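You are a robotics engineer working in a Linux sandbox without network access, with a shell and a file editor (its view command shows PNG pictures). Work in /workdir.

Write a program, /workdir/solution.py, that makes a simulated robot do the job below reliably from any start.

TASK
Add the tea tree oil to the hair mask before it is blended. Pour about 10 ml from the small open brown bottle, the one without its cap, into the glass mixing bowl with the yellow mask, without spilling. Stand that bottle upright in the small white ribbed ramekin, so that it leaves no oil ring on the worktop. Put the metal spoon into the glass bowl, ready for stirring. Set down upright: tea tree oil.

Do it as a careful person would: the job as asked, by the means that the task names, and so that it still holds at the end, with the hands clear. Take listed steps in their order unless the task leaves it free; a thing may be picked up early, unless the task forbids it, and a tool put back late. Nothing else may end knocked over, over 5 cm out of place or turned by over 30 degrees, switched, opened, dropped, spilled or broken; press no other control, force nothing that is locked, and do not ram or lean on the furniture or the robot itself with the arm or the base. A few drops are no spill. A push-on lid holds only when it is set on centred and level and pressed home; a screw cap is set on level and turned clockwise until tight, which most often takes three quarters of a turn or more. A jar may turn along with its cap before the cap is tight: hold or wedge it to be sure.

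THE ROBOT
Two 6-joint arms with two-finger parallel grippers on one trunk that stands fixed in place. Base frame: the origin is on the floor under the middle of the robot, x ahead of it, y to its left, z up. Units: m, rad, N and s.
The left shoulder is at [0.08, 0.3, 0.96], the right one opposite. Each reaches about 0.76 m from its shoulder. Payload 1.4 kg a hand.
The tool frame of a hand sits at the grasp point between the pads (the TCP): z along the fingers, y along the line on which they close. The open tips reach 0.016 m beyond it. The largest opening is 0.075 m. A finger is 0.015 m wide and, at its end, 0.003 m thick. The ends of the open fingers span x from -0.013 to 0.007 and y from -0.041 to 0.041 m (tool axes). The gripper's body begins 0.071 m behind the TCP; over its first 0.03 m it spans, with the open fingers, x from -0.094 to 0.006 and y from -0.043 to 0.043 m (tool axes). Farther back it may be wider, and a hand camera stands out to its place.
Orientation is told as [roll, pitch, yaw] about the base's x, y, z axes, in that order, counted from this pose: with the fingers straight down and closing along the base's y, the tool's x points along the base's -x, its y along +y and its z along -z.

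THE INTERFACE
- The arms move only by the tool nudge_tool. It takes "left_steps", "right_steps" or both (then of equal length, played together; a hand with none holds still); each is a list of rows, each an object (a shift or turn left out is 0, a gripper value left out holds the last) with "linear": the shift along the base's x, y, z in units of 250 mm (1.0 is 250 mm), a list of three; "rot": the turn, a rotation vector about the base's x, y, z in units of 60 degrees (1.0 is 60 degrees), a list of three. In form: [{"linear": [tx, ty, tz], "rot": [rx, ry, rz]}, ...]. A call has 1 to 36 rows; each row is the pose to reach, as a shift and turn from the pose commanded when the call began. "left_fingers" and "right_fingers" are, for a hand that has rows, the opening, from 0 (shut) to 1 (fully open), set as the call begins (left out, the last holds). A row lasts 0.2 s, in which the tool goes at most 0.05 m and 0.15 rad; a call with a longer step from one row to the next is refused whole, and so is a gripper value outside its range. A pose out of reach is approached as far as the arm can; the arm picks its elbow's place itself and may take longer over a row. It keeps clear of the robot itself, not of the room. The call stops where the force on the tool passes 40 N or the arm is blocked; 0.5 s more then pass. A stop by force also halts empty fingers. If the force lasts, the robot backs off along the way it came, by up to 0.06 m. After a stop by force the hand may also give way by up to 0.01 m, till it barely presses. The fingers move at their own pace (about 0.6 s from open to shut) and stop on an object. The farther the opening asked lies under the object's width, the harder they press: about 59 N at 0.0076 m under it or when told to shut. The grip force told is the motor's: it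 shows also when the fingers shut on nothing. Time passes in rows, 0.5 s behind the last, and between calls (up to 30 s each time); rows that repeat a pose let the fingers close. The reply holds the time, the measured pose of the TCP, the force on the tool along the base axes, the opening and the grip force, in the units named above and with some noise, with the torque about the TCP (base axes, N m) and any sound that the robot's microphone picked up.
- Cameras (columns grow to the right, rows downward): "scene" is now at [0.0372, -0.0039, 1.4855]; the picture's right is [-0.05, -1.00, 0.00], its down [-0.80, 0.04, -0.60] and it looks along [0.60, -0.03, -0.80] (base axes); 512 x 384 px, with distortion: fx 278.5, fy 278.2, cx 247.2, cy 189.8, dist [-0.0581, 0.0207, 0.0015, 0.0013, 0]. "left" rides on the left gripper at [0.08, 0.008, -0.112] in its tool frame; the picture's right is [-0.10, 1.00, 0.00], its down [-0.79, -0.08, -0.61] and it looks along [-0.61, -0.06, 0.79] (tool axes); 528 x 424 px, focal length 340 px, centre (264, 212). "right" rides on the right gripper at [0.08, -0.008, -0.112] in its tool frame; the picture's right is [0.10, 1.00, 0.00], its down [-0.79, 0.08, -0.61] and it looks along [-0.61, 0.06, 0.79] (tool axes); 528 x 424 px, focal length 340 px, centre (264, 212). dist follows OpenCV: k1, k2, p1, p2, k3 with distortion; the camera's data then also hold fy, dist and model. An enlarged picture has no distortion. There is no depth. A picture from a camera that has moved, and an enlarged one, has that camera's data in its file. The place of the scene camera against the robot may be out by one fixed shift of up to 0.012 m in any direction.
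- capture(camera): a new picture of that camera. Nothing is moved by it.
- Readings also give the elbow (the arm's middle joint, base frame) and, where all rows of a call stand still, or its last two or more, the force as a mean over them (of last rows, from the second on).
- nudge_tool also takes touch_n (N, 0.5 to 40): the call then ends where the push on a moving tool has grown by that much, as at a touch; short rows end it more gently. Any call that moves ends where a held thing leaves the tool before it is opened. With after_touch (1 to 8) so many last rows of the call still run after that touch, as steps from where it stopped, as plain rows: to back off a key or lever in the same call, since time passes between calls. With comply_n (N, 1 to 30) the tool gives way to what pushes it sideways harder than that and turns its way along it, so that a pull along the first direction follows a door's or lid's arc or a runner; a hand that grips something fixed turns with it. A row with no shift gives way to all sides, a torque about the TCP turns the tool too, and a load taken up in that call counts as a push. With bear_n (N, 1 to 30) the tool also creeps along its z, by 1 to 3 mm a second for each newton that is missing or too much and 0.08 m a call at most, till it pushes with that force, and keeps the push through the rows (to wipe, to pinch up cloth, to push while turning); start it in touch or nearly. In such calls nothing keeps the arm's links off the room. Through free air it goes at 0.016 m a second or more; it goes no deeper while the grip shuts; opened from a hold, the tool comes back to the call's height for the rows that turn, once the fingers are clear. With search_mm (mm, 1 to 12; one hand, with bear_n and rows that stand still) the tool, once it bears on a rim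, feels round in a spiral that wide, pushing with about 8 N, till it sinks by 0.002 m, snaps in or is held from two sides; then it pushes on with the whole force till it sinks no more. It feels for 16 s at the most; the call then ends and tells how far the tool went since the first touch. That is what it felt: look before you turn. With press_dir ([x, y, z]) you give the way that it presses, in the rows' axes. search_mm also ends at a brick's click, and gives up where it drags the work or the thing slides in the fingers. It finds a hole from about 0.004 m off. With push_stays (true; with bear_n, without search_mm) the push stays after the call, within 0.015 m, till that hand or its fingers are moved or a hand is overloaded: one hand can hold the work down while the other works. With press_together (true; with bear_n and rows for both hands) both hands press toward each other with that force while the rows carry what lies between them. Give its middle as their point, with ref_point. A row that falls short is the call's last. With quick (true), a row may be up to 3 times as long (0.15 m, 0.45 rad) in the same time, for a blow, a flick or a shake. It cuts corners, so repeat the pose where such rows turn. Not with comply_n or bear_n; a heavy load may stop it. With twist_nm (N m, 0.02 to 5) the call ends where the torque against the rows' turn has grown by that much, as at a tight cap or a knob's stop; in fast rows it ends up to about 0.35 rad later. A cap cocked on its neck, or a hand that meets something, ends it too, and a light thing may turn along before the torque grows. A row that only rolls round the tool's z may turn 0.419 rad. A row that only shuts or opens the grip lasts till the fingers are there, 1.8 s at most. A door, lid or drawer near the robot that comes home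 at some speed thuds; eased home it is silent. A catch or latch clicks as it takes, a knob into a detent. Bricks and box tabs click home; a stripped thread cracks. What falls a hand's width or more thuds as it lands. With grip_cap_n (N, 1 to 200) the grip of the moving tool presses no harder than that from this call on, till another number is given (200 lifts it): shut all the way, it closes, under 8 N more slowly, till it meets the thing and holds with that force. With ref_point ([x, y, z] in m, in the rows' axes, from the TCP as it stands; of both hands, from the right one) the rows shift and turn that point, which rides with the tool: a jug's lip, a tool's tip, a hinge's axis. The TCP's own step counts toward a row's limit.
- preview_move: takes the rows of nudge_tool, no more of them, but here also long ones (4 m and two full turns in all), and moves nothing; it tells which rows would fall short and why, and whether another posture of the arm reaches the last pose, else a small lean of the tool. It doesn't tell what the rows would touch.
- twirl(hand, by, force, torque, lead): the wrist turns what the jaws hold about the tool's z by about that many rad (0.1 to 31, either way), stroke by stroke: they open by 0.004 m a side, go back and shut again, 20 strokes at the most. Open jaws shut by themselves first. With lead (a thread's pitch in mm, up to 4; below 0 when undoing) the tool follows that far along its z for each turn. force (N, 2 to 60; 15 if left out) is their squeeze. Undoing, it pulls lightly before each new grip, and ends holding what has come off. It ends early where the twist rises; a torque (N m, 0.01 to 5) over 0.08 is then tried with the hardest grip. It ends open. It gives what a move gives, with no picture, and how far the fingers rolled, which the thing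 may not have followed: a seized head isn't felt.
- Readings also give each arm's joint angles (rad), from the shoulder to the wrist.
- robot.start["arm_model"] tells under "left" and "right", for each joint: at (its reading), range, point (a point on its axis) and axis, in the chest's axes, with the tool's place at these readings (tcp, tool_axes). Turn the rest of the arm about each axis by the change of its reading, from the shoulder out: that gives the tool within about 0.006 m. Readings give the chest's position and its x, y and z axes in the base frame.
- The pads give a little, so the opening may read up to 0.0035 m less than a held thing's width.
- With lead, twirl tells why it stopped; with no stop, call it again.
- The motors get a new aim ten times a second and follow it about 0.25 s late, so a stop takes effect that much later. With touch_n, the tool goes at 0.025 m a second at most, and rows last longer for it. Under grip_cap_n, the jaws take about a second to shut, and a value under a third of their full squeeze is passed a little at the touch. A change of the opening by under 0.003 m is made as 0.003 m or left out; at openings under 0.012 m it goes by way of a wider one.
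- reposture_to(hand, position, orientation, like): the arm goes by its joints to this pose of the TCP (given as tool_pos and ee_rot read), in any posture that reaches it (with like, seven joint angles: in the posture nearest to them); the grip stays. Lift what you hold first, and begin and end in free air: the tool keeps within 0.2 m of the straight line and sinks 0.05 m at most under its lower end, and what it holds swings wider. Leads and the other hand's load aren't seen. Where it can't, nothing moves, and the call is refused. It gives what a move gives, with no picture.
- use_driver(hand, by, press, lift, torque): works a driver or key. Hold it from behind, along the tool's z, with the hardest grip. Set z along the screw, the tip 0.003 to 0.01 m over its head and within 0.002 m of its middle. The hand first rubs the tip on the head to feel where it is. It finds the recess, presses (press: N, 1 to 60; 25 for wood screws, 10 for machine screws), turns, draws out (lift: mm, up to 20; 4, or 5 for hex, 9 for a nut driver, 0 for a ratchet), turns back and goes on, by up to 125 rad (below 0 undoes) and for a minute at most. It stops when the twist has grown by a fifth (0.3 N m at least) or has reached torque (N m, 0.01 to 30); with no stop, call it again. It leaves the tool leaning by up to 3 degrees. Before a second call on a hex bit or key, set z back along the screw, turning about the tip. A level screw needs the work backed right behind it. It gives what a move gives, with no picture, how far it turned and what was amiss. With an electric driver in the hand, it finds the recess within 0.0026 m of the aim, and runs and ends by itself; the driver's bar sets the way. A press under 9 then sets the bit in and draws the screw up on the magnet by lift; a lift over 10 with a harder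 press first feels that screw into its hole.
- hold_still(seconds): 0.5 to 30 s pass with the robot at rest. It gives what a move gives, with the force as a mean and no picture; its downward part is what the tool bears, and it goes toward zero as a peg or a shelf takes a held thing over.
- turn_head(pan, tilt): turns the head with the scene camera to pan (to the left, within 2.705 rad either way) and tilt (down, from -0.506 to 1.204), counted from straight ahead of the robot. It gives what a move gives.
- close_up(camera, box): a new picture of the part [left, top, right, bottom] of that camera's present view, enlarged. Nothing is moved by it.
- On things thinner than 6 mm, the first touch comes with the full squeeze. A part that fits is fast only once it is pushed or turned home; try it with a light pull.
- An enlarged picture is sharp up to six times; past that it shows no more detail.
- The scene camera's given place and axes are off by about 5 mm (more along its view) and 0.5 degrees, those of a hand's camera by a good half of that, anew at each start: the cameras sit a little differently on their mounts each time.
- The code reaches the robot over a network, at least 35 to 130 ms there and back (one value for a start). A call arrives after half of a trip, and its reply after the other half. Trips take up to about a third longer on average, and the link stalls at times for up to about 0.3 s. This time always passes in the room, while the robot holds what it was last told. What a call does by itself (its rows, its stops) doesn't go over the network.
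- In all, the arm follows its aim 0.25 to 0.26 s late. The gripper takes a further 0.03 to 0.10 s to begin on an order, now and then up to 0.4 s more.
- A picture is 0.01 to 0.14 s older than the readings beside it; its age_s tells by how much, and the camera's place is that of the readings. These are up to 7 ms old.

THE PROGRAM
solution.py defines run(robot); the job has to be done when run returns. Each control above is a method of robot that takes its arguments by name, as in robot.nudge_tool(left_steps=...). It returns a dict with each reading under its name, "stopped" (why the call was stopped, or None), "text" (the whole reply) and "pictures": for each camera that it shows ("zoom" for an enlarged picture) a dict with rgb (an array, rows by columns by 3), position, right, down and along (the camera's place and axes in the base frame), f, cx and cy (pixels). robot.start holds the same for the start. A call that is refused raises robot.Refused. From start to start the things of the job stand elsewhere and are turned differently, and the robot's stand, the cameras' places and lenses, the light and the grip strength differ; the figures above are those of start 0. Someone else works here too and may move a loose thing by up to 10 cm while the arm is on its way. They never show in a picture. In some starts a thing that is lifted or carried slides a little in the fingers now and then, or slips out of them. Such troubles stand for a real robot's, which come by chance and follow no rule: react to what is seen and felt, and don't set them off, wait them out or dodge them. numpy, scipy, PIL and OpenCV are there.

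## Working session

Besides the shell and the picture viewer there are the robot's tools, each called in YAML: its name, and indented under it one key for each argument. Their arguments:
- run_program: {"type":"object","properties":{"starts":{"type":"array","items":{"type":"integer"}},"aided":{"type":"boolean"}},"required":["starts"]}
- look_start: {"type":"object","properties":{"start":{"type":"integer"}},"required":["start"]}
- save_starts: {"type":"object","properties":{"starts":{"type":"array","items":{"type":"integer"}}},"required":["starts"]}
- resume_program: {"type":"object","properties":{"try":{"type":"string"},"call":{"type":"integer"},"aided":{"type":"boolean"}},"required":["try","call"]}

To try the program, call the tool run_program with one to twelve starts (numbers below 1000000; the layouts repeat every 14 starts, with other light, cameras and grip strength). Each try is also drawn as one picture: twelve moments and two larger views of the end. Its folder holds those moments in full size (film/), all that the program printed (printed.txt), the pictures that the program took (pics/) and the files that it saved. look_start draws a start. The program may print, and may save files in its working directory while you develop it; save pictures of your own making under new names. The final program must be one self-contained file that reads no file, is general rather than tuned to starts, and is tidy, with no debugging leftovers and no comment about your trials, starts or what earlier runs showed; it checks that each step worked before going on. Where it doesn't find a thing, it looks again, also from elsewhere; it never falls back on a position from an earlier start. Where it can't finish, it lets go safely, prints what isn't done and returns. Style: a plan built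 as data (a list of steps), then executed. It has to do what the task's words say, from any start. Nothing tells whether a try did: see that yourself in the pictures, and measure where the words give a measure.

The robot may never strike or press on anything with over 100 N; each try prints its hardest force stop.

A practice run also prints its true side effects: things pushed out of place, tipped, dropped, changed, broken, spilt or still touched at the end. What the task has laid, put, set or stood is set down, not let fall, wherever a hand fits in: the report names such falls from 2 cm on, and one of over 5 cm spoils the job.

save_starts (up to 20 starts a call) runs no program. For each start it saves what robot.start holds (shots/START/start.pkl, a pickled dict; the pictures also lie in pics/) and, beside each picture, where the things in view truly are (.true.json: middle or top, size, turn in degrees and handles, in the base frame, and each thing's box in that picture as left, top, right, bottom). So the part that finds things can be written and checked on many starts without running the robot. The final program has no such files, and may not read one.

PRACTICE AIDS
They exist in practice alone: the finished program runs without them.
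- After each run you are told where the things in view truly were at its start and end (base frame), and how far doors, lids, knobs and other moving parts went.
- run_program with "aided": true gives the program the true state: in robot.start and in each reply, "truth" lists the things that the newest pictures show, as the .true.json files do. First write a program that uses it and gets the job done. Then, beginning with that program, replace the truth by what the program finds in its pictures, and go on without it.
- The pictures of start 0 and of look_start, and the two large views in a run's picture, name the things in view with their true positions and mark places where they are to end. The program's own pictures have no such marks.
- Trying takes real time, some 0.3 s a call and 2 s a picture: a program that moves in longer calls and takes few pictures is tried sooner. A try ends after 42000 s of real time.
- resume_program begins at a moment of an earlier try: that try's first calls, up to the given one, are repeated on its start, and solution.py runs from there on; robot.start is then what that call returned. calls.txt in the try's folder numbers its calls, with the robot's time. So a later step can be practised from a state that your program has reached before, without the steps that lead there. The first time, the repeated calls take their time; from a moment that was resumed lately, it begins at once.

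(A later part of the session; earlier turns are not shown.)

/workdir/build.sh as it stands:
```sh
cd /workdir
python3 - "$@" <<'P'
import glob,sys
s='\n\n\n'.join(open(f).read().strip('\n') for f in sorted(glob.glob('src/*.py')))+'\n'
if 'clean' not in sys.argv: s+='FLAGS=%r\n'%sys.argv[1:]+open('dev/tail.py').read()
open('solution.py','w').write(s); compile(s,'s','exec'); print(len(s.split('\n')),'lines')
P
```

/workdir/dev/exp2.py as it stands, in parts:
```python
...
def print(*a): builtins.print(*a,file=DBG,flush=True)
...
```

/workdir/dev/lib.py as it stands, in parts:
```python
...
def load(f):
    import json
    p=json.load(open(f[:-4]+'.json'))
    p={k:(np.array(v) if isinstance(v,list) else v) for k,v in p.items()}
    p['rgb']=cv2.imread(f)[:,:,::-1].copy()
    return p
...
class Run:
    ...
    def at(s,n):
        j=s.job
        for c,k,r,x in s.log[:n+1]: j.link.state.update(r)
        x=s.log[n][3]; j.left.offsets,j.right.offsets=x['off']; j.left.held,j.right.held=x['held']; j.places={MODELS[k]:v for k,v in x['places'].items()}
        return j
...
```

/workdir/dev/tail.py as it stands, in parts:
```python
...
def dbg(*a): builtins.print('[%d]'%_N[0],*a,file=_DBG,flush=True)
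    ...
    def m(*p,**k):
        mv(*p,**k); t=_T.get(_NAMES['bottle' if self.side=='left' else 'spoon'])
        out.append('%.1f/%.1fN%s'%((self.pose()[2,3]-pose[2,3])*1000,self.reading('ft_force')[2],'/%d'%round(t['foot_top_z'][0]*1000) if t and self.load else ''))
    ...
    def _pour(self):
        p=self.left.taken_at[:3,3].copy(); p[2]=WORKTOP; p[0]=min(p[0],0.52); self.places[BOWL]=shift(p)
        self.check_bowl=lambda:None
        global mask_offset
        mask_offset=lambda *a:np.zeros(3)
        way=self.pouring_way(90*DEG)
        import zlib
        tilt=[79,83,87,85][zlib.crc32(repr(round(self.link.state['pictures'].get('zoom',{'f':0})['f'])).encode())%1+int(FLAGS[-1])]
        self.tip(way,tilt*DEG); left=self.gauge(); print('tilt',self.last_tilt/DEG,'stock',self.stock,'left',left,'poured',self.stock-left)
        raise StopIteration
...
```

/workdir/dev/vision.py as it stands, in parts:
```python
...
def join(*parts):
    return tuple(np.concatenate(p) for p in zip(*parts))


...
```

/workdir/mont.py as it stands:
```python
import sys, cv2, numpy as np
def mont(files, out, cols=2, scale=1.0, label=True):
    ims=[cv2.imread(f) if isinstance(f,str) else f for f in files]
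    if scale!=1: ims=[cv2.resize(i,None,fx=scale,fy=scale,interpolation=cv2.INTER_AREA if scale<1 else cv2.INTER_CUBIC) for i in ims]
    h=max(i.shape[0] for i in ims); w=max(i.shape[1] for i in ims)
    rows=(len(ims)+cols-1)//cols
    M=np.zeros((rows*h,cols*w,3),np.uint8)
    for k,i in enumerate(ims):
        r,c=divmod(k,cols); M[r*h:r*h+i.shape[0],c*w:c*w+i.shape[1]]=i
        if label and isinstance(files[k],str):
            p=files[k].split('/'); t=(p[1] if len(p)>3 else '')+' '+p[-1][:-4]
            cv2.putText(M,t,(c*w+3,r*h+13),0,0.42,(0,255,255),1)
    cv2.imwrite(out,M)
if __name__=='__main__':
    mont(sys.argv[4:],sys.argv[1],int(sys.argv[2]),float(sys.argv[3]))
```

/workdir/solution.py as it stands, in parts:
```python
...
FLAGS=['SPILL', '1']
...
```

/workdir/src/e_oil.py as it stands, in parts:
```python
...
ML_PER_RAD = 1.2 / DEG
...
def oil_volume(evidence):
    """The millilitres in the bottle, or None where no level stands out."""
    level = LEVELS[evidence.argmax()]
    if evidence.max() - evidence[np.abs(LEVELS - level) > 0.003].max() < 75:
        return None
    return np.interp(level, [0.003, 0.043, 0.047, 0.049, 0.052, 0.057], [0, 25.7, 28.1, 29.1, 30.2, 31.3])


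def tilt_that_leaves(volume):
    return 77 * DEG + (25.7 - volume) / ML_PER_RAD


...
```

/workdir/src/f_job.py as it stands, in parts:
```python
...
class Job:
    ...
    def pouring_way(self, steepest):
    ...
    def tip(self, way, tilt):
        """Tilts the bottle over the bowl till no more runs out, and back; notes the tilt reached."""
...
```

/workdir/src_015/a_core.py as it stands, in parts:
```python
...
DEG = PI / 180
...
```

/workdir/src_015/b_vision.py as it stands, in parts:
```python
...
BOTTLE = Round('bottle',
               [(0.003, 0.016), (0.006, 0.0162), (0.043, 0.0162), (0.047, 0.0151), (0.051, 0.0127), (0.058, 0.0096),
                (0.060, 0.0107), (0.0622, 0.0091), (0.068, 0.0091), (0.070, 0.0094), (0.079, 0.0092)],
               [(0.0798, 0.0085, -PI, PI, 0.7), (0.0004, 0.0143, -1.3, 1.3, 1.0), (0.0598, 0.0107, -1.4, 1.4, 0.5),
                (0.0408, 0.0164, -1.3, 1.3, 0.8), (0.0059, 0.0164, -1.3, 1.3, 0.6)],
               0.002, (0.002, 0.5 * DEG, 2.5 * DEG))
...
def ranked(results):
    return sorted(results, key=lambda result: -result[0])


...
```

run_program:
  starts: [43,45,47]
  aided: true

```text
start 43: the program ran to its end; ended at 101 s after 51 calls; force stops 0; side effects: spilled 7 ml or g; tea tree oil is still touched; something was spilt; picture: runs/016_start43/film.png
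truly, at the start (base frame, m): tea tree oil bottle middle [0.594, 0.123, 0.94], turned 15.0 degrees; glass mixing bowl middle [0.557, -0.041, 0.937], turned -91.0 degrees; ramekin middle [0.524, 0.34, 0.923], turned 162.0 degrees; spoon middle [0.46, -0.304, 0.909], turned 175.0 degrees; lid middle [0.45, 0.1, 0.909], turned -90.0 degrees; silicone spatula middle [0.668, 0.26, 0.906], turned -87.0 degrees; top left kitchen unit drawer middle [0.628, 0.478, 0.77], slid to 0.0 (shut 0.0, open 0.475); middle kitchen unit cupboard door middle [0.429, -0.371, 0.505], turned to 0.0 degrees (shut 0.0, open 94.0); hand mixer middle [0.704, -0.383, 0.988], turned -88.0 degrees; left beater middle [0.674, -0.258, 1.051], turned 90.0 degrees; right beater middle [0.717, -0.258, 1.051], turned 90.0 degrees; second left kitchen unit drawer middle [0.628, 0.478, 0.628], slid to 0.0 (shut 0.0, open 0.475)
truly, at the end (base frame, m): tea tree oil bottle middle [0.386, 0.005, 1.081], turned -63.0 degrees; glass mixing bowl middle [0.557, -0.041, 0.937], turned -91.0 degrees; ramekin middle [0.524, 0.34, 0.923], turned 162.0 degrees; spoon middle [0.46, -0.304, 0.909], turned 175.0 degrees; lid middle [0.45, 0.1, 0.909], turned -90.0 degrees; green lid of the storage pot middle [0.705, -0.015, 0.962], turned -84.0 degrees; white storage pot middle [0.705, -0.015, 0.933], turned -84.0 degrees; left beater middle [0.674, -0.258, 1.051], turned 90.0 degrees; silicone spatula middle [0.668, 0.26, 0.906], turned -87.0 degrees; comb middle [0.46, -0.86, 0.902], turned -95.0 degrees; right beater middle [0.717, -0.258, 1.051], turned 90.0 degrees
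truly, parts that move: top left kitchen unit drawer slides from 0 (shut) to 475 (open) mm: 0 at the start, 0 to 0 on the way, 0 at the end; middle kitchen unit cupboard door turns from 0 (shut) to 94 (open) degrees: 0 at the start, 0 to 0 on the way, 0 at the end; second left kitchen unit drawer slides from 0 (shut) to 475 (open) mm: 0 at the start, 0 to 0 on the way, 0 at the end; kitchen scale tare button slides from 0 (shut) to 2 (open) mm: -0 at the start, -0 to -0 on the way, -0 at the end
tilt 83.24081178556231 stock 28.97500000000002 left 20.560000000000016 poured 8.415000000000003

start 45: the program ran to its end; ended at 104 s after 52 calls; force stops 0; side effects: spilled 6 ml or g; tea tree oil is still touched; something was spilt; picture: runs/016_start45/film.png
truly, at the start (base frame, m): tea tree oil bottle middle [0.604, 0.054, 0.94], turned 4.0 degrees; glass mixing bowl middle [0.488, -0.12, 0.937], turned -32.0 degrees; ramekin middle [0.427, 0.289, 0.923], turned -54.0 degrees; spoon middle [0.483, -0.329, 0.909], turned -177.0 degrees; lid middle [0.45, 0.1, 0.909], turned -90.0 degrees; top left kitchen unit drawer middle [0.628, 0.478, 0.77], slid to 0.0 (shut 0.0, open 0.475); middle kitchen unit cupboard door middle [0.429, -0.371, 0.505], turned to 0.0 degrees (shut 0.0, open 94.0); silicone spatula middle [0.668, 0.26, 0.906], turned -87.0 degrees; left beater middle [0.674, -0.258, 1.051], turned 90.0 degrees; hand mixer middle [0.704, -0.383, 0.988], turned -88.0 degrees; second left kitchen unit drawer middle [0.628, 0.478, 0.628], slid to 0.0 (shut 0.0, open 0.475); right beater middle [0.717, -0.258, 1.051], turned 90.0 degrees
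truly, at the end (base frame, m): tea tree oil bottle middle [0.383, 0.0, 1.083], turned -63.0 degrees; glass mixing bowl middle [0.488, -0.12, 0.937], turned -32.0 degrees; ramekin middle [0.427, 0.289, 0.923], turned -54.0 degrees; spoon middle [0.483, -0.329, 0.909], turned -177.0 degrees; lid middle [0.45, 0.1, 0.909], turned -90.0 degrees; green lid of the storage pot middle [0.705, -0.015, 0.962], turned -84.0 degrees; white storage pot middle [0.705, -0.015, 0.933], turned -84.0 degrees; left beater middle [0.674, -0.258, 1.051], turned 90.0 degrees; silicone spatula middle [0.668, 0.26, 0.906], turned -87.0 degrees; comb middle [0.46, -0.86, 0.902], turned -95.0 degrees; right beater middle [0.717, -0.258, 1.051], turned 90.0 degrees
truly, parts that move: top left kitchen unit drawer slides from 0 (shut) to 475 (open) mm: 0 at the start, 0 to 0 on the way, 0 at the end; middle kitchen unit cupboard door turns from 0 (shut) to 94 (open) degrees: 0 at the start, 0 to 0 on the way, 0 at the end; second left kitchen unit drawer slides from 0 (shut) to 475 (open) mm: 0 at the start, 0 to 0 on the way, 0 at the end; left mixer spindle turns from 0 (shut) to 360 (open) degrees: -0 at the start, -0 to -0 on the way, -0 at the end
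tilt 83.07732055759138 stock 29.100000000000016 left 21.523750000000017 poured 7.576249999999998

start 47: the program ran to its end; ended at 108 s after 54 calls; force stops 0; side effects: spilled 8 ml or g; tea tree oil is still touched; something was spilt; picture: runs/016_start47/film.png
truly, at the start (base frame, m): tea tree oil bottle middle [0.449, 0.103, 0.94], turned 64.0 degrees; glass mixing bowl middle [0.441, -0.11, 0.937], turned -79.0 degrees; ramekin middle [0.499, 0.343, 0.923], turned 5.0 degrees; spoon middle [0.481, -0.355, 0.909], turned 5.0 degrees; lid middle [0.4, 0.1, 0.909], turned -90.0 degrees; silicone spatula middle [0.618, 0.26, 0.906], turned -87.0 degrees; top left kitchen unit drawer middle [0.578, 0.478, 0.77], slid to 0.0 (shut 0.0, open 0.475); hand mixer middle [0.654, -0.383, 0.988], turned -88.0 degrees; kitchen scale tare button middle [0.623, 0.569, 0.919], slid to -0.0 (shut 0.0, open 0.002)
truly, at the end (base frame, m): tea tree oil bottle middle [0.371, -0.007, 1.08], turned -24.0 degrees; glass mixing bowl middle [0.441, -0.11, 0.937], turned -79.0 degrees; ramekin middle [0.499, 0.343, 0.923], turned 5.0 degrees; spoon middle [0.481, -0.355, 0.909], turned 5.0 degrees; lid middle [0.4, 0.1, 0.909], turned -90.0 degrees; green lid of the storage pot middle [0.655, -0.015, 0.962], turned -84.0 degrees; white storage pot middle [0.655, -0.015, 0.933], turned -84.0 degrees; left beater middle [0.624, -0.258, 1.051], turned 90.0 degrees; silicone spatula middle [0.618, 0.26, 0.906], turned -87.0 degrees; comb middle [0.41, -0.86, 0.902], turned -95.0 degrees; right beater middle [0.667, -0.258, 1.051], turned 90.0 degrees
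truly, parts that move: top left kitchen unit drawer slides from 0 (shut) to 475 (open) mm: 0 at the start, 0 to 0 on the way, 0 at the end; kitchen scale tare button slides from 0 (shut) to 2 (open) mm: -0 at the start, -0 to -0 on the way, -0 at the end; mixer eject button slides from 0 (shut) to 7 (open) mm: -0 at the start, -0 to -0 on the way, -0 at the end; mixer speed slider slides from 0 (shut) to 24 (open) mm: -0 at the start, -0 to -0 on the way, -0 at the end; second left kitchen unit drawer slides from 0 (shut) to 475 (open) mm: 0 at the start, 0 to 0 on the way, 0 at the end; left kitchen unit cupboard door turns from 0 (shut) to 94 (open) degrees: 0 at the start, 0 to 0 on the way, 0 at the end; right mixer spindle turns from 0 (shut) to 360 (open) degrees: 0 at the start, 0 to 0 on the way, 0 at the end
tilt 83.03281300831382 stock 28.97500000000002 left 19.27500000000002 poured 9.7
```

```bash
cd /workdir; python3 - <<'P'
p='dev/tail.py'; s=open(p).read()
a=s.index("        import zlib"); b=s.index("        self.tip(way,tilt*DEG)")
s=s[:a]+"        tilt=float(FLAGS[1+int(abs(self.left.taken_at[1,3])*1e5)%(len(FLAGS)-1)])\n"+s[b:]
s=s.replace("'poured',self.stock-left)","'poured',left and self.stock-left)")
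open(p,'w').write(s)
P
sh build.sh SPILL 85 86 87 88; grep -h " level " runs/016*/dbg.txt | uniq
```

```text
1237 lines
[35] STEP read the level of the oil t=56
[39]   level 48.8 conf 978.5 28.97500000000002
[51]   level 35.0 conf 272.4 20.560000000000016
[37] STEP read the level of the oil t=61
[40]   level 49.0 conf 1002.4 29.100000000000016
[52]   level 36.5 conf 284.6 21.523750000000017
[35] STEP read the level of the oil t=57
[42]   level 48.8 conf 912.9 28.97500000000002
[54]   level 33.0 conf 518.3 19.27500000000002
```

run_program:
  starts: [29,31,33,42,48,36]
  aided: true

```text
start 29: the program ran to its end; ended at 107 s after 51 calls; force stops 0; side effects: spilled 9 ml or g; tea tree oil is still touched; something was spilt; picture: runs/017_start29/film.png
truly, at the start (base frame, m): tea tree oil bottle middle [0.594, 0.123, 0.94], turned 15.0 degrees; glass mixing bowl middle [0.557, -0.041, 0.937], turned -91.0 degrees; ramekin middle [0.524, 0.34, 0.923], turned 162.0 degrees; spoon middle [0.46, -0.304, 0.909], turned 175.0 degrees; lid middle [0.45, 0.1, 0.909], turned -90.0 degrees; silicone spatula middle [0.668, 0.26, 0.906], turned -87.0 degrees; top left kitchen unit drawer middle [0.628, 0.478, 0.77], slid to 0.0 (shut 0.0, open 0.475); middle kitchen unit cupboard door middle [0.429, -0.371, 0.505], turned to 0.0 degrees (shut 0.0, open 94.0); hand mixer middle [0.704, -0.383, 0.988], turned -88.0 degrees; left beater middle [0.674, -0.258, 1.051], turned 90.0 degrees; right beater middle [0.717, -0.258, 1.051], turned 90.0 degrees; second left kitchen unit drawer middle [0.628, 0.478, 0.628], slid to 0.0 (shut 0.0, open 0.475)
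truly, at the end (base frame, m): tea tree oil bottle middle [0.389, 0.008, 1.08], turned -54.0 degrees; glass mixing bowl middle [0.557, -0.041, 0.937], turned -91.0 degrees; ramekin middle [0.524, 0.34, 0.923], turned 162.0 degrees; spoon middle [0.46, -0.304, 0.909], turned 175.0 degrees; lid middle [0.45, 0.1, 0.909], turned -90.0 degrees; green lid of the storage pot middle [0.705, -0.015, 0.962], turned -84.0 degrees; white storage pot middle [0.705, -0.015, 0.933], turned -84.0 degrees; silicone spatula middle [0.668, 0.26, 0.906], turned -87.0 degrees; left beater middle [0.674, -0.258, 1.051], turned 90.0 degrees; comb middle [0.46, -0.86, 0.902], turned -95.0 degrees; right beater middle [0.717, -0.258, 1.051], turned 90.0 degrees
truly, parts that move: top left kitchen unit drawer slides from 0 (shut) to 475 (open) mm: 0 at the start, 0 to 0 on the way, 0 at the end; middle kitchen unit cupboard door turns from 0 (shut) to 94 (open) degrees: 0 at the start, 0 to 0 on the way, 0 at the end; second left kitchen unit drawer slides from 0 (shut) to 475 (open) mm: 0 at the start, 0 to 0 on the way, 0 at the end; kitchen scale tare button slides from 0 (shut) to 2 (open) mm: -0 at the start, -0 to -0 on the way, -0 at the end
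tilt 84.99618807174 stock 29.100000000000016 left 17.99000000000002 poured 11.109999999999996

start 31: the program ran to its end; ended at 101 s after 50 calls; force stops 0; side effects: spilled 9 ml or g; tea tree oil is still touched; something was spilt; picture: runs/017_start31/film.png
truly, at the start (base frame, m): tea tree oil bottle middle [0.604, 0.054, 0.94], turned 4.0 degrees; glass mixing bowl middle [0.488, -0.12, 0.937], turned -32.0 degrees; ramekin middle [0.427, 0.289, 0.923], turned -54.0 degrees; spoon middle [0.483, -0.329, 0.909], turned -177.0 degrees; lid middle [0.45, 0.1, 0.909], turned -90.0 degrees; top left kitchen unit drawer middle [0.628, 0.478, 0.77], slid to 0.0 (shut 0.0, open 0.475); middle kitchen unit cupboard door middle [0.429, -0.371, 0.505], turned to 0.0 degrees (shut 0.0, open 94.0); silicone spatula middle [0.668, 0.26, 0.906], turned -87.0 degrees; hand mixer middle [0.704, -0.383, 0.988], turned -88.0 degrees; left beater middle [0.674, -0.258, 1.051], turned 90.0 degrees; second left kitchen unit drawer middle [0.628, 0.478, 0.628], slid to 0.0 (shut 0.0, open 0.475); right beater middle [0.717, -0.258, 1.051], turned 90.0 degrees
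truly, at the end (base frame, m): tea tree oil bottle middle [0.381, -0.003, 1.08], turned -54.0 degrees; glass mixing bowl middle [0.488, -0.12, 0.937], turned -32.0 degrees; ramekin middle [0.427, 0.289, 0.923], turned -54.0 degrees; spoon middle [0.483, -0.329, 0.909], turned -177.0 degrees; lid middle [0.45, 0.1, 0.909], turned -90.0 degrees; green lid of the storage pot middle [0.705, -0.015, 0.962], turned -84.0 degrees; white storage pot middle [0.705, -0.015, 0.933], turned -84.0 degrees; left beater middle [0.674, -0.258, 1.051], turned 90.0 degrees; silicone spatula middle [0.668, 0.26, 0.906], turned -87.0 degrees; comb middle [0.46, -0.86, 0.902], turned -95.0 degrees; right beater middle [0.717, -0.258, 1.051], turned 90.0 degrees
truly, parts that move: top left kitchen unit drawer slides from 0 (shut) to 475 (open) mm: 0 at the start, 0 to 0 on the way, 0 at the end; middle kitchen unit cupboard door turns from 0 (shut) to 94 (open) degrees: 0 at the start, 0 to 0 on the way, 0 at the end; second left kitchen unit drawer slides from 0 (shut) to 475 (open) mm: 0 at the start, 0 to 0 on the way, 0 at the end; kitchen scale tare button slides from 0 (shut) to 2 (open) mm: -0 at the start, -0 to -0 on the way, -0 at the end; left mixer spindle turns from 0 (shut) to 360 (open) degrees: -0 at the start, -0 to -0 on the way, -0 at the end
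tilt 85.2525240426195 stock 29.100000000000016 left 17.99000000000002 poured 11.109999999999996

start 33: the program ran to its end; ended at 103 s after 50 calls; force stops 0; side effects: spilled 14 ml or g; tea tree oil is still touched; something was spilt; picture: runs/017_start33/film.png
truly, at the start (base frame, m): tea tree oil bottle middle [0.449, 0.103, 0.94], turned 64.0 degrees; glass mixing bowl middle [0.441, -0.11, 0.937], turned -79.0 degrees; ramekin middle [0.499, 0.343, 0.923], turned 5.0 degrees; spoon middle [0.481, -0.355, 0.909], turned 5.0 degrees; lid middle [0.4, 0.1, 0.909], turned -90.0 degrees; silicone spatula middle [0.618, 0.26, 0.906], turned -87.0 degrees; top left kitchen unit drawer middle [0.578, 0.478, 0.77], slid to 0.0 (shut 0.0, open 0.475); hand mixer middle [0.654, -0.383, 0.988], turned -88.0 degrees
truly, at the end (base frame, m): tea tree oil bottle middle [0.373, -0.009, 1.081], turned -29.0 degrees; glass mixing bowl middle [0.441, -0.11, 0.937], turned -79.0 degrees; ramekin middle [0.499, 0.343, 0.923], turned 5.0 degrees; spoon middle [0.481, -0.355, 0.909], turned 5.0 degrees; lid middle [0.4, 0.1, 0.909], turned -90.0 degrees; green lid of the storage pot middle [0.655, -0.015, 0.962], turned -84.0 degrees; white storage pot middle [0.655, -0.015, 0.933], turned -84.0 degrees; left beater middle [0.624, -0.258, 1.051], turned 90.0 degrees; silicone spatula middle [0.618, 0.26, 0.906], turned -87.0 degrees; comb middle [0.41, -0.86, 0.902], turned -95.0 degrees; right beater middle [0.667, -0.258, 1.051], turned 90.0 degrees
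truly, parts that move: top left kitchen unit drawer slides from 0 (shut) to 475 (open) mm: 0 at the start, 0 to 0 on the way, 0 at the end; kitchen scale tare button slides from 0 (shut) to 2 (open) mm: -0 at the start, -0 to -0 on the way, -0 at the end; mixer eject button slides from 0 (shut) to 7 (open) mm: -0 at the start, -0 to -0 on the way, -0 at the end; mixer speed slider slides from 0 (shut) to 24 (open) mm: -0 at the start, -0 to -0 on the way, -0 at the end; left kitchen unit cupboard door turns from 0 (shut) to 94 (open) degrees: 0 at the start, 0 to 0 on the way, 0 at the end
tilt 88.42522881575633 stock 29.28333333333335 left 13.171250000000015 poured 16.112083333333334

start 42: the program ran to its end; ended at 102 s after 49 calls; force stops 0; side effects: spilled 12 ml or g; tea tree oil is still touched; something was spilt; picture: runs/017_start42/film.png
truly, at the start (base frame, m): tea tree oil bottle middle [0.544, 0.037, 0.94], turned 18.0 degrees; glass mixing bowl middle [0.528, -0.124, 0.937], turned 174.0 degrees; ramekin middle [0.543, 0.285, 0.923], turned 140.0 degrees; lid middle [0.45, 0.1, 0.909], turned -90.0 degrees; silicone spatula middle [0.668, 0.26, 0.906], turned -87.0 degrees; top left kitchen unit drawer middle [0.628, 0.478, 0.77], slid to 0.0 (shut 0.0, open 0.475); middle kitchen unit cupboard door middle [0.429, -0.371, 0.505], turned to 0.0 degrees (shut 0.0, open 94.0); hand mixer middle [0.704, -0.383, 0.988], turned -88.0 degrees; left beater middle [0.674, -0.258, 1.051], turned 90.0 degrees; right beater middle [0.717, -0.258, 1.051], turned 90.0 degrees; second left kitchen unit drawer middle [0.628, 0.478, 0.628], slid to 0.0 (shut 0.0, open 0.475)
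truly, at the end (base frame, m): tea tree oil bottle middle [0.398, 0.018, 1.083], turned -54.0 degrees; glass mixing bowl middle [0.528, -0.124, 0.937], turned 174.0 degrees; ramekin middle [0.543, 0.285, 0.923], turned 140.0 degrees; spoon middle [0.513, -0.382, 0.909], turned 162.0 degrees; lid middle [0.45, 0.1, 0.909], turned -90.0 degrees; green lid of the storage pot middle [0.705, -0.015, 0.962], turned -84.0 degrees; white storage pot middle [0.705, -0.015, 0.933], turned -84.0 degrees; left beater middle [0.674, -0.258, 1.051], turned 90.0 degrees; silicone spatula middle [0.668, 0.26, 0.906], turned -87.0 degrees; comb middle [0.46, -0.86, 0.902], turned -95.0 degrees; right beater middle [0.717, -0.258, 1.051], turned 90.0 degrees
truly, parts that move: top left kitchen unit drawer slides from 0 (shut) to 475 (open) mm: 0 at the start, 0 to 0 on the way, 0 at the end; middle kitchen unit cupboard door turns from 0 (shut) to 94 (open) degrees: 0 at the start, 0 to 0 on the way, 0 at the end; second left kitchen unit drawer slides from 0 (shut) to 475 (open) mm: 0 at the start, 0 to 0 on the way, 0 at the end; kitchen scale tare button slides from 0 (shut) to 2 (open) mm: -0 at the start, -0 to -0 on the way, -0 at the end; left mixer spindle turns from 0 (shut) to 360 (open) degrees: -0 at the start, -0 to -0 on the way, -0 at the end; right mixer spindle turns from 0 (shut) to 360 (open) degrees: 0 at the start, 0 to 0 on the way, 0 at the end
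tilt 87.60020470087883 stock 29.100000000000016 left 15.098750000000017 poured 14.001249999999999

start 48: the program ran to its end; ended at 125 s after 55 calls; force stops 0; side effects: spilled 10 ml or g; tea tree oil is still touched; something was spilt; picture: runs/017_start48/film.png
truly, at the start (base frame, m): tea tree oil bottle middle [0.558, 0.137, 0.94], turned -126.0 degrees; glass mixing bowl middle [0.456, -0.069, 0.937], turned -79.0 degrees; ramekin middle [0.519, 0.269, 0.923], turned -9.0 degrees; spoon middle [0.462, -0.311, 0.909], turned -13.0 degrees; lid middle [0.45, 0.15, 0.909], turned -90.0 degrees; silicone spatula middle [0.668, 0.31, 0.906], turned -87.0 degrees; middle kitchen unit cupboard door middle [0.429, -0.321, 0.505], turned to 0.0 degrees (shut 0.0, open 94.0); hand mixer middle [0.704, -0.333, 0.988], turned -88.0 degrees; top left kitchen unit drawer middle [0.628, 0.528, 0.77], slid to 0.0 (shut 0.0, open 0.475); left beater middle [0.674, -0.208, 1.051], turned 90.0 degrees
truly, at the end (base frame, m): tea tree oil bottle middle [0.385, 0.004, 1.082], turned 156.0 degrees; glass mixing bowl middle [0.456, -0.069, 0.937], turned -79.0 degrees; ramekin middle [0.519, 0.269, 0.923], turned -9.0 degrees; spoon middle [0.462, -0.311, 0.909], turned -13.0 degrees; lid middle [0.45, 0.15, 0.909], turned -90.0 degrees; green lid of the storage pot middle [0.705, 0.035, 0.962], turned -84.0 degrees; left beater middle [0.674, -0.208, 1.051], turned 90.0 degrees; white storage pot middle [0.705, 0.035, 0.933], turned -84.0 degrees; comb middle [0.46, -0.81, 0.902], turned -95.0 degrees; right beater middle [0.717, -0.208, 1.051], turned 90.0 degrees; silicone spatula middle [0.668, 0.31, 0.906], turned -87.0 degrees
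truly, parts that move: middle kitchen unit cupboard door turns from 0 (shut) to 94 (open) degrees: 0 at the start, 0 to 0 on the way, 0 at the end; top left kitchen unit drawer slides from 0 (shut) to 475 (open) mm: 0 at the start, 0 to 0 on the way, 0 at the end; right mixer spindle turns from 0 (shut) to 360 (open) degrees: 0 at the start, 0 to 0 on the way, 0 at the end
tilt 87.18243471957473 stock 28.97500000000002 left 16.223125000000017 poured 12.751875000000002

start 36: the program ran to its end; ended at 116 s after 52 calls; force stops 0; side effects: spilled 10 ml or g; tea tree oil is still touched; something was spilt; picture: runs/017_start36/film.png
truly, at the start (base frame, m): tea tree oil bottle middle [0.503, 0.095, 0.94], turned -153.0 degrees; glass mixing bowl middle [0.468, -0.088, 0.937], turned 41.0 degrees; ramekin middle [0.413, 0.219, 0.923], turned 51.0 degrees; spoon middle [0.487, -0.314, 0.909], turned -30.0 degrees; lid middle [0.4, 0.1, 0.909], turned -90.0 degrees; silicone spatula middle [0.618, 0.26, 0.906], turned -87.0 degrees; top left kitchen unit drawer middle [0.578, 0.478, 0.77], slid to 0.0 (shut 0.0, open 0.475); hand mixer middle [0.654, -0.383, 0.988], turned -88.0 degrees; kitchen scale tare button middle [0.623, 0.569, 0.919], slid to -0.0 (shut 0.0, open 0.002); left beater middle [0.624, -0.258, 1.051], turned 90.0 degrees
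truly, at the end (base frame, m): tea tree oil bottle middle [0.388, -0.001, 1.081], turned 126.0 degrees; glass mixing bowl middle [0.468, -0.088, 0.937], turned 41.0 degrees; ramekin middle [0.413, 0.219, 0.923], turned 51.0 degrees; spoon middle [0.487, -0.314, 0.909], turned -30.0 degrees; lid middle [0.4, 0.1, 0.909], turned -90.0 degrees; green lid of the storage pot middle [0.655, -0.015, 0.962], turned -84.0 degrees; white storage pot middle [0.655, -0.015, 0.933], turned -84.0 degrees; left beater middle [0.624, -0.258, 1.051], turned 90.0 degrees; silicone spatula middle [0.618, 0.26, 0.906], turned -87.0 degrees; right beater middle [0.667, -0.258, 1.051], turned 90.0 degrees; comb middle [0.41, -0.86, 0.902], turned -95.0 degrees
truly, parts that move: top left kitchen unit drawer slides from 0 (shut) to 475 (open) mm: 0 at the start, 0 to 0 on the way, 0 at the end; kitchen scale tare button slides from 0 (shut) to 2 (open) mm: -0 at the start, -0 to -0 on the way, -0 at the end; mixer eject button slides from 0 (shut) to 7 (open) mm: -0 at the start, -0 to -0 on the way, -0 at the end; mixer speed slider slides from 0 (shut) to 24 (open) mm: -0 at the start, -0 to -0 on the way, -0 at the end
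tilt 85.93453053618849 stock 28.97500000000002 left 17.02625000000002 poured 11.94875
```

```bash
cd /workdir; python3 - <<'P'
p='src/e_oil.py'; s=open(p).read()
s=s.replace("[0.003, 0.043, 0.047, 0.049, 0.052, 0.057], [0, 25.7, 28.1, 29.1, 30.2, 31.3]","[0.003, 0.041, 0.049, 0.057], [0, 22.0, 25.3, 27.4]")
s=s.replace("return 77 * DEG + (25.7 - volume) / ML_PER_RAD","return 83 * DEG + (18.3 - volume) / ML_PER_RAD")
open(p,'w').write(s)
P
cat > dev/way.py <<'P'
from lib import *
V=lambda l:np.interp(l,[0.003, 0.041, 0.049, 0.057], [0, 22.0, 25.3, 27.4])
print([round(V(a/1000)-V(b/1000),1) for a,b in [(49,36.5),(48.8,35),(48.8,33),(49,31),(48.8,29.5),(48.8,28.3),(49,26.5),(49.3,23.5)]],'obs 6 7 8 9 10 10 12 14')
import re
for d in sorted(glob.glob('/workdir/runs/01[2-5]*')):
    t=open(d+'/dbg.txt').read(); m=re.search(r'\[(\d+)\] STEP pour',t)
    if not m: continue
    r=Run(os.path.basename(d)); j=r.at(int(m[1])+1)
    j.clutter=np.zeros((1,3)); j.left.load=BOTTLE
    o=[]
    for st in (86.5,89.5,92):
        try:
            best0=best; out=[]
            def best(op,w): out.append(ranked(op)[0]); return best0(op,w)
            w=j.pouring_way(st*DEG); o.append('%.2f %d %d %d'%(out[0][0],w[0]/DEG,round(w[1]/DEG),1000*np.linalg.norm(w[2])))
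        except Trouble: o.append('NONE')
        best=best0
    print(os.path.basename(d),int(d.split('start')[1])%14,' | '.join(o))
P
python3 dev/way.py
```

```text
[np.float64(5.9), np.float64(6.7), np.float64(7.8), np.float64(9.1), np.float64(9.9), np.float64(10.6), np.float64(11.7), np.float64(13.5)] obs 6 7 8 9 10 10 12 14Traceback (most recent call last):
  File "/workdir/dev/way.py", line 15, in <module>
    w=j.pouring_way(st*DEG); o.append('%.2f %d %d %d'%(out[0][0],w[0]/DEG,round(w[1]/DEG),1000*np.linalg.norm(w[2])))
                                                       ~~~^^^
IndexError: list index out of range
```

```bash
cd /workdir; sed -i 's/^from lib import \*/from lib import *\nimport lib/; s/            def best(op,w): out.append(ranked(op)\[0\]); return best0(op,w)/            lib.best=lambda op,w: (out.append(ranked(op)[0]), best0(op,w))[1]/' dev/way.py; python3 dev/way.py
```

```text
[np.float64(5.9), np.float64(6.7), np.float64(7.8), np.float64(9.1), np.float64(9.9), np.float64(10.6), np.float64(11.7), np.float64(13.5)] obs 6 7 8 9 10 10 12 14
012_start2 2 0.18 -141 56 12 | 0.17 -141 56 12 | 0.16 -141 56 12
012_start4 4 0.16 -156 50 35 | 0.16 -156 50 35 | 0.15 -156 50 35
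012_start7 7 0.25 -154 50 11 | 0.24 -144 50 11 | 0.24 -144 50 11
012_start9 9 0.18 -160 56 12 | 0.16 -150 50 35 | 0.16 -150 50 35
013_start25 11 0.26 -156 50 12 | 0.25 -156 50 12 | 0.25 -156 50 12
013_start27 13 0.25 -143 50 12 | 0.25 -143 50 12 | 0.24 -143 50 12
013_start29 1 0.25 -145 50 12 | 0.24 -145 50 12 | 0.23 -135 50 12
013_start31 3 0.25 -155 50 12 | 0.24 -155 50 12 | 0.23 -145 50 12
013_start33 5 0.24 -155 50 11 | 0.24 -155 50 11 | 0.23 -155 50 11
013_start34 6 0.25 -153 50 12 | 0.24 -153 50 12 | 0.22 -153 50 12
014_start36 8 0.25 -153 50 12 | 0.24 -153 50 12 | 0.23 -153 50 12
014_start38 10 0.25 -146 50 12 | 0.24 -146 50 12 | 0.23 -146 50 12
015_start42 0 0.21 -154 50 12 | 0.21 -154 50 12 | 0.20 -154 50 12
015_start43 1 0.25 -144 50 12 | 0.24 -144 50 12 | 0.23 -134 50 12
015_start44 2 0.15 -141 56 11 | 0.14 -141 50 35 | 0.12 -141 56 11
015_start45 3 0.25 -155 50 12 | 0.24 -155 50 12 | 0.22 -145 50 12
015_start46 4 0.17 -156 56 12 | 0.17 -156 56 12 | 0.16 -156 56 12
015_start47 5 0.25 -166 50 12 | 0.25 -156 50 12 | 0.24 -156 50 12
015_start48 6 0.25 -153 50 11 | 0.24 -153 50 11 | 0.23 -153 50 11
```

```bash
cd /workdir; cat > solution.py <<'P'
import pickle
def run(robot):
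    L=pickle.load(open('/workdir/runs/015_start40/log.pkl','rb'))
    r=robot.nudge_tool(grip_cap_n=200,left_steps=[{}]*8,left_fingers=0); print(r['left_opening'],r['left_gripper_force'])
    robot.capture(camera='left')
    for n in (30,31):
        r=robot.nudge_tool(**L[n][1]); print(r['t'],r['left_tool_pos'],r['left_opening'],r['left_gripper_force'],r['stopped'])
    r=robot.hold_still(seconds=2); print(r['left_opening']); robot.capture(camera='left')
P
python3 - <<'P'
import pickle
L=pickle.load(open('/workdir/runs/015_start40/log.pkl','rb'))
s=open('/workdir/solution.py').read().replace("pickle.load(open('/workdir/runs/015_start40/log.pkl','rb'))",repr({n:L[n][:2] for n in (30,31)}))
open('/workdir/solution.py','w').write(s)
P
```

```text
(no output)
```

resume_program:
  try: "015_start40"
  call: 27

```text
start 40: the program ran to its end; ended at 55 s after 6 calls; force stops 0; side effects: tea tree oil tipped; spilled 16 ml or g; something was spilt; picture: runs/018_start40/film.png
truly, at the start (base frame, m): tea tree oil bottle middle [0.543, -0.008, 0.94], turned 9.0 degrees; glass mixing bowl middle [0.419, -0.19, 0.937], turned 104.0 degrees; ramekin middle [0.466, 0.194, 0.923], turned 16.0 degrees; spoon middle [0.432, -0.384, 0.909], turned 35.0 degrees; lid middle [0.4, 0.05, 0.909], turned -90.0 degrees; silicone spatula middle [0.618, 0.21, 0.906], turned -87.0 degrees; top left kitchen unit drawer middle [0.578, 0.428, 0.77], slid to 0.0 (shut 0.0, open 0.475); hand mixer middle [0.654, -0.433, 0.988], turned -88.0 degrees; left beater middle [0.624, -0.308, 1.051], turned 90.0 degrees
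truly, at the end (base frame, m): tea tree oil bottle middle [0.487, -0.001, 0.916], turned 82.0 degrees; glass mixing bowl middle [0.419, -0.19, 0.937], turned 104.0 degrees; ramekin middle [0.466, 0.194, 0.923], turned 16.0 degrees; spoon middle [0.432, -0.384, 0.909], turned 35.0 degrees; green lid of the storage pot middle [0.655, -0.065, 0.962], turned -84.0 degrees; white storage pot middle [0.655, -0.065, 0.933], turned -84.0 degrees; lid middle [0.4, 0.05, 0.909], turned -90.0 degrees; silicone spatula middle [0.618, 0.21, 0.906], turned -87.0 degrees; left beater middle [0.624, -0.308, 1.051], turned 90.0 degrees; right beater middle [0.667, -0.308, 1.051], turned 90.0 degrees; measuring jug middle [0.865, 0.125, 0.972], turned -125.0 degrees; left mixer spindle middle [0.624, -0.383, 1.051], turned to -0.0 degrees (shut 0.0, open 360.0); brown lid of the conditioner jar middle [0.89, -0.177, 0.987], turned 120.0 degrees; jar of deep conditioner middle [0.89, -0.177, 0.945], turned 120.0 degrees; egg bowl middle [0.775, 0.31, 0.934], turned -90.0 degrees; comb middle [0.41, -0.91, 0.902], turned -95.0 degrees
truly, parts that move: top left kitchen unit drawer slides from 0 (shut) to 475 (open) mm: 0 at the start, 0 to 0 on the way, 0 at the end; left mixer spindle turns from 0 (shut) to 360 (open) degrees: -0 at the start, -0 to -0 on the way, -0 at the end
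0.0304 52.0
49.8 [0.5371, -0.0071, 0.9562] 0.0304 52.6 None
52.0 [0.5399, -0.0085, 1.0385] 0.0 37.7 stopped in row 6 (left hand): the held thing left the tool; the commanded pose is now the measured one
0.0
```

```bash
cd /workdir; sed -i 's/left_fingers=0)/left_fingers=0.0265\/0.075)/' solution.py; cut -c1-200 solution.py
```

```text
import pickle
def run(robot):
    L={30: ('nudge_tool', {'left_steps': [{'linear': [-3.731379842131233e-05, 2.1740312202034318e-05, 0.007649136114218802], 'rot': [-5.1784364000268045e-08, -7.843245894268174e-08, 9.437773267310367e
    r=robot.nudge_tool(grip_cap_n=200,left_steps=[{}]*8,left_fingers=0.0265/0.075); print(r['left_opening'],r['left_gripper_force'])
    robot.capture(camera='left')
    for n in (30,31):
        r=robot.nudge_tool(**L[n][1]); print(r['t'],r['left_tool_pos'],r['left_opening'],r['left_gripper_force'],r['stopped'])
    r=robot.hold_still(seconds=2); print(r['left_opening']); robot.capture(camera='left')
```

resume_program:
  try: "015_start40"
  call: 27

```text
start 40: the program ran to its end; ended at 55 s after 6 calls; force stops 0; side effects: tea tree oil is still touched; picture: runs/019_start40/film.png
truly, at the start (base frame, m): tea tree oil bottle middle [0.543, -0.008, 0.94], turned 9.0 degrees; glass mixing bowl middle [0.419, -0.19, 0.937], turned 104.0 degrees; ramekin middle [0.466, 0.194, 0.923], turned 16.0 degrees; spoon middle [0.432, -0.384, 0.909], turned 35.0 degrees; lid middle [0.4, 0.05, 0.909], turned -90.0 degrees; silicone spatula middle [0.618, 0.21, 0.906], turned -87.0 degrees; top left kitchen unit drawer middle [0.578, 0.428, 0.77], slid to 0.0 (shut 0.0, open 0.475); hand mixer middle [0.654, -0.433, 0.988], turned -88.0 degrees; left beater middle [0.624, -0.308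, 1.051], turned 90.0 degrees
truly, at the end (base frame, m): tea tree oil bottle middle [0.543, -0.009, 1.047], turned 8.0 degrees; glass mixing bowl middle [0.419, -0.19, 0.937], turned 104.0 degrees; ramekin middle [0.466, 0.194, 0.923], turned 16.0 degrees; spoon middle [0.432, -0.384, 0.909], turned 35.0 degrees; green lid of the storage pot middle [0.655, -0.065, 0.962], turned -84.0 degrees; white storage pot middle [0.655, -0.065, 0.933], turned -84.0 degrees; lid middle [0.4, 0.05, 0.909], turned -90.0 degrees; silicone spatula middle [0.618, 0.21, 0.906], turned -87.0 degrees; left beater middle [0.624, -0.308, 1.051], turned 90.0 degrees; right beater middle [0.667, -0.308, 1.051], turned 90.0 degrees; measuring jug middle [0.865, 0.125, 0.972], turned -125.0 degrees; left mixer spindle middle [0.624, -0.383, 1.051], turned to -0.0 degrees (shut 0.0, open 360.0); brown lid of the conditioner jar middle [0.89, -0.177, 0.987], turned 120.0 degrees; jar of deep conditioner middle [0.89, -0.177, 0.945], turned 120.0 degrees; egg bowl middle [0.775, 0.31, 0.934], turned -90.0 degrees; comb middle [0.41, -0.91, 0.902], turned -95.0 degrees
truly, parts that move: top left kitchen unit drawer slides from 0 (shut) to 475 (open) mm: 0 at the start, 0 to 0 on the way, 0 at the end; left mixer spindle turns from 0 (shut) to 360 (open) degrees: -0 at the start, -0 to -0 on the way, -0 at the end
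0.0305 40.6
49.8 [0.5372, -0.0069, 0.9559] 0.0305 40.9 None
52.0 [0.5379, -0.007, 1.0568] 0.0305 40.9 None
0.0305
```

```bash
cd /workdir; sh build.sh; grep -n "def grip" -A4 solution.py; cat > dev/doses.sh <<'P'
for r in runs/$1; do echo "== $(basename $r): $(grep -E ' held \[|tip aim| level [0-9]' $r/dbg.txt | awk '/held/{p=$0; sub(/.*pitch /,"",p); split(p,a," "); if(a[4]>45) printf "R[p%s] ",a[1]} /tip aim/{printf "T%s ",$6} /level/{if($6!="None" && $3!=last) printf "L%s(%d) ",$3,$5; last=$3}') $(grep -c TROUBLE $r/dbg.txt) troubles"; done
P
```

```text
1237 lines
510:    def grip(self, model, pose, widths, force):
511-        """Shuts the fingers on a thing, which they centre between them."""
512-        held = inv(self.pose()) @ pose
513-        width = self.fingers(0, force)
514-        if not widths[0] < width < widths[1]:
```

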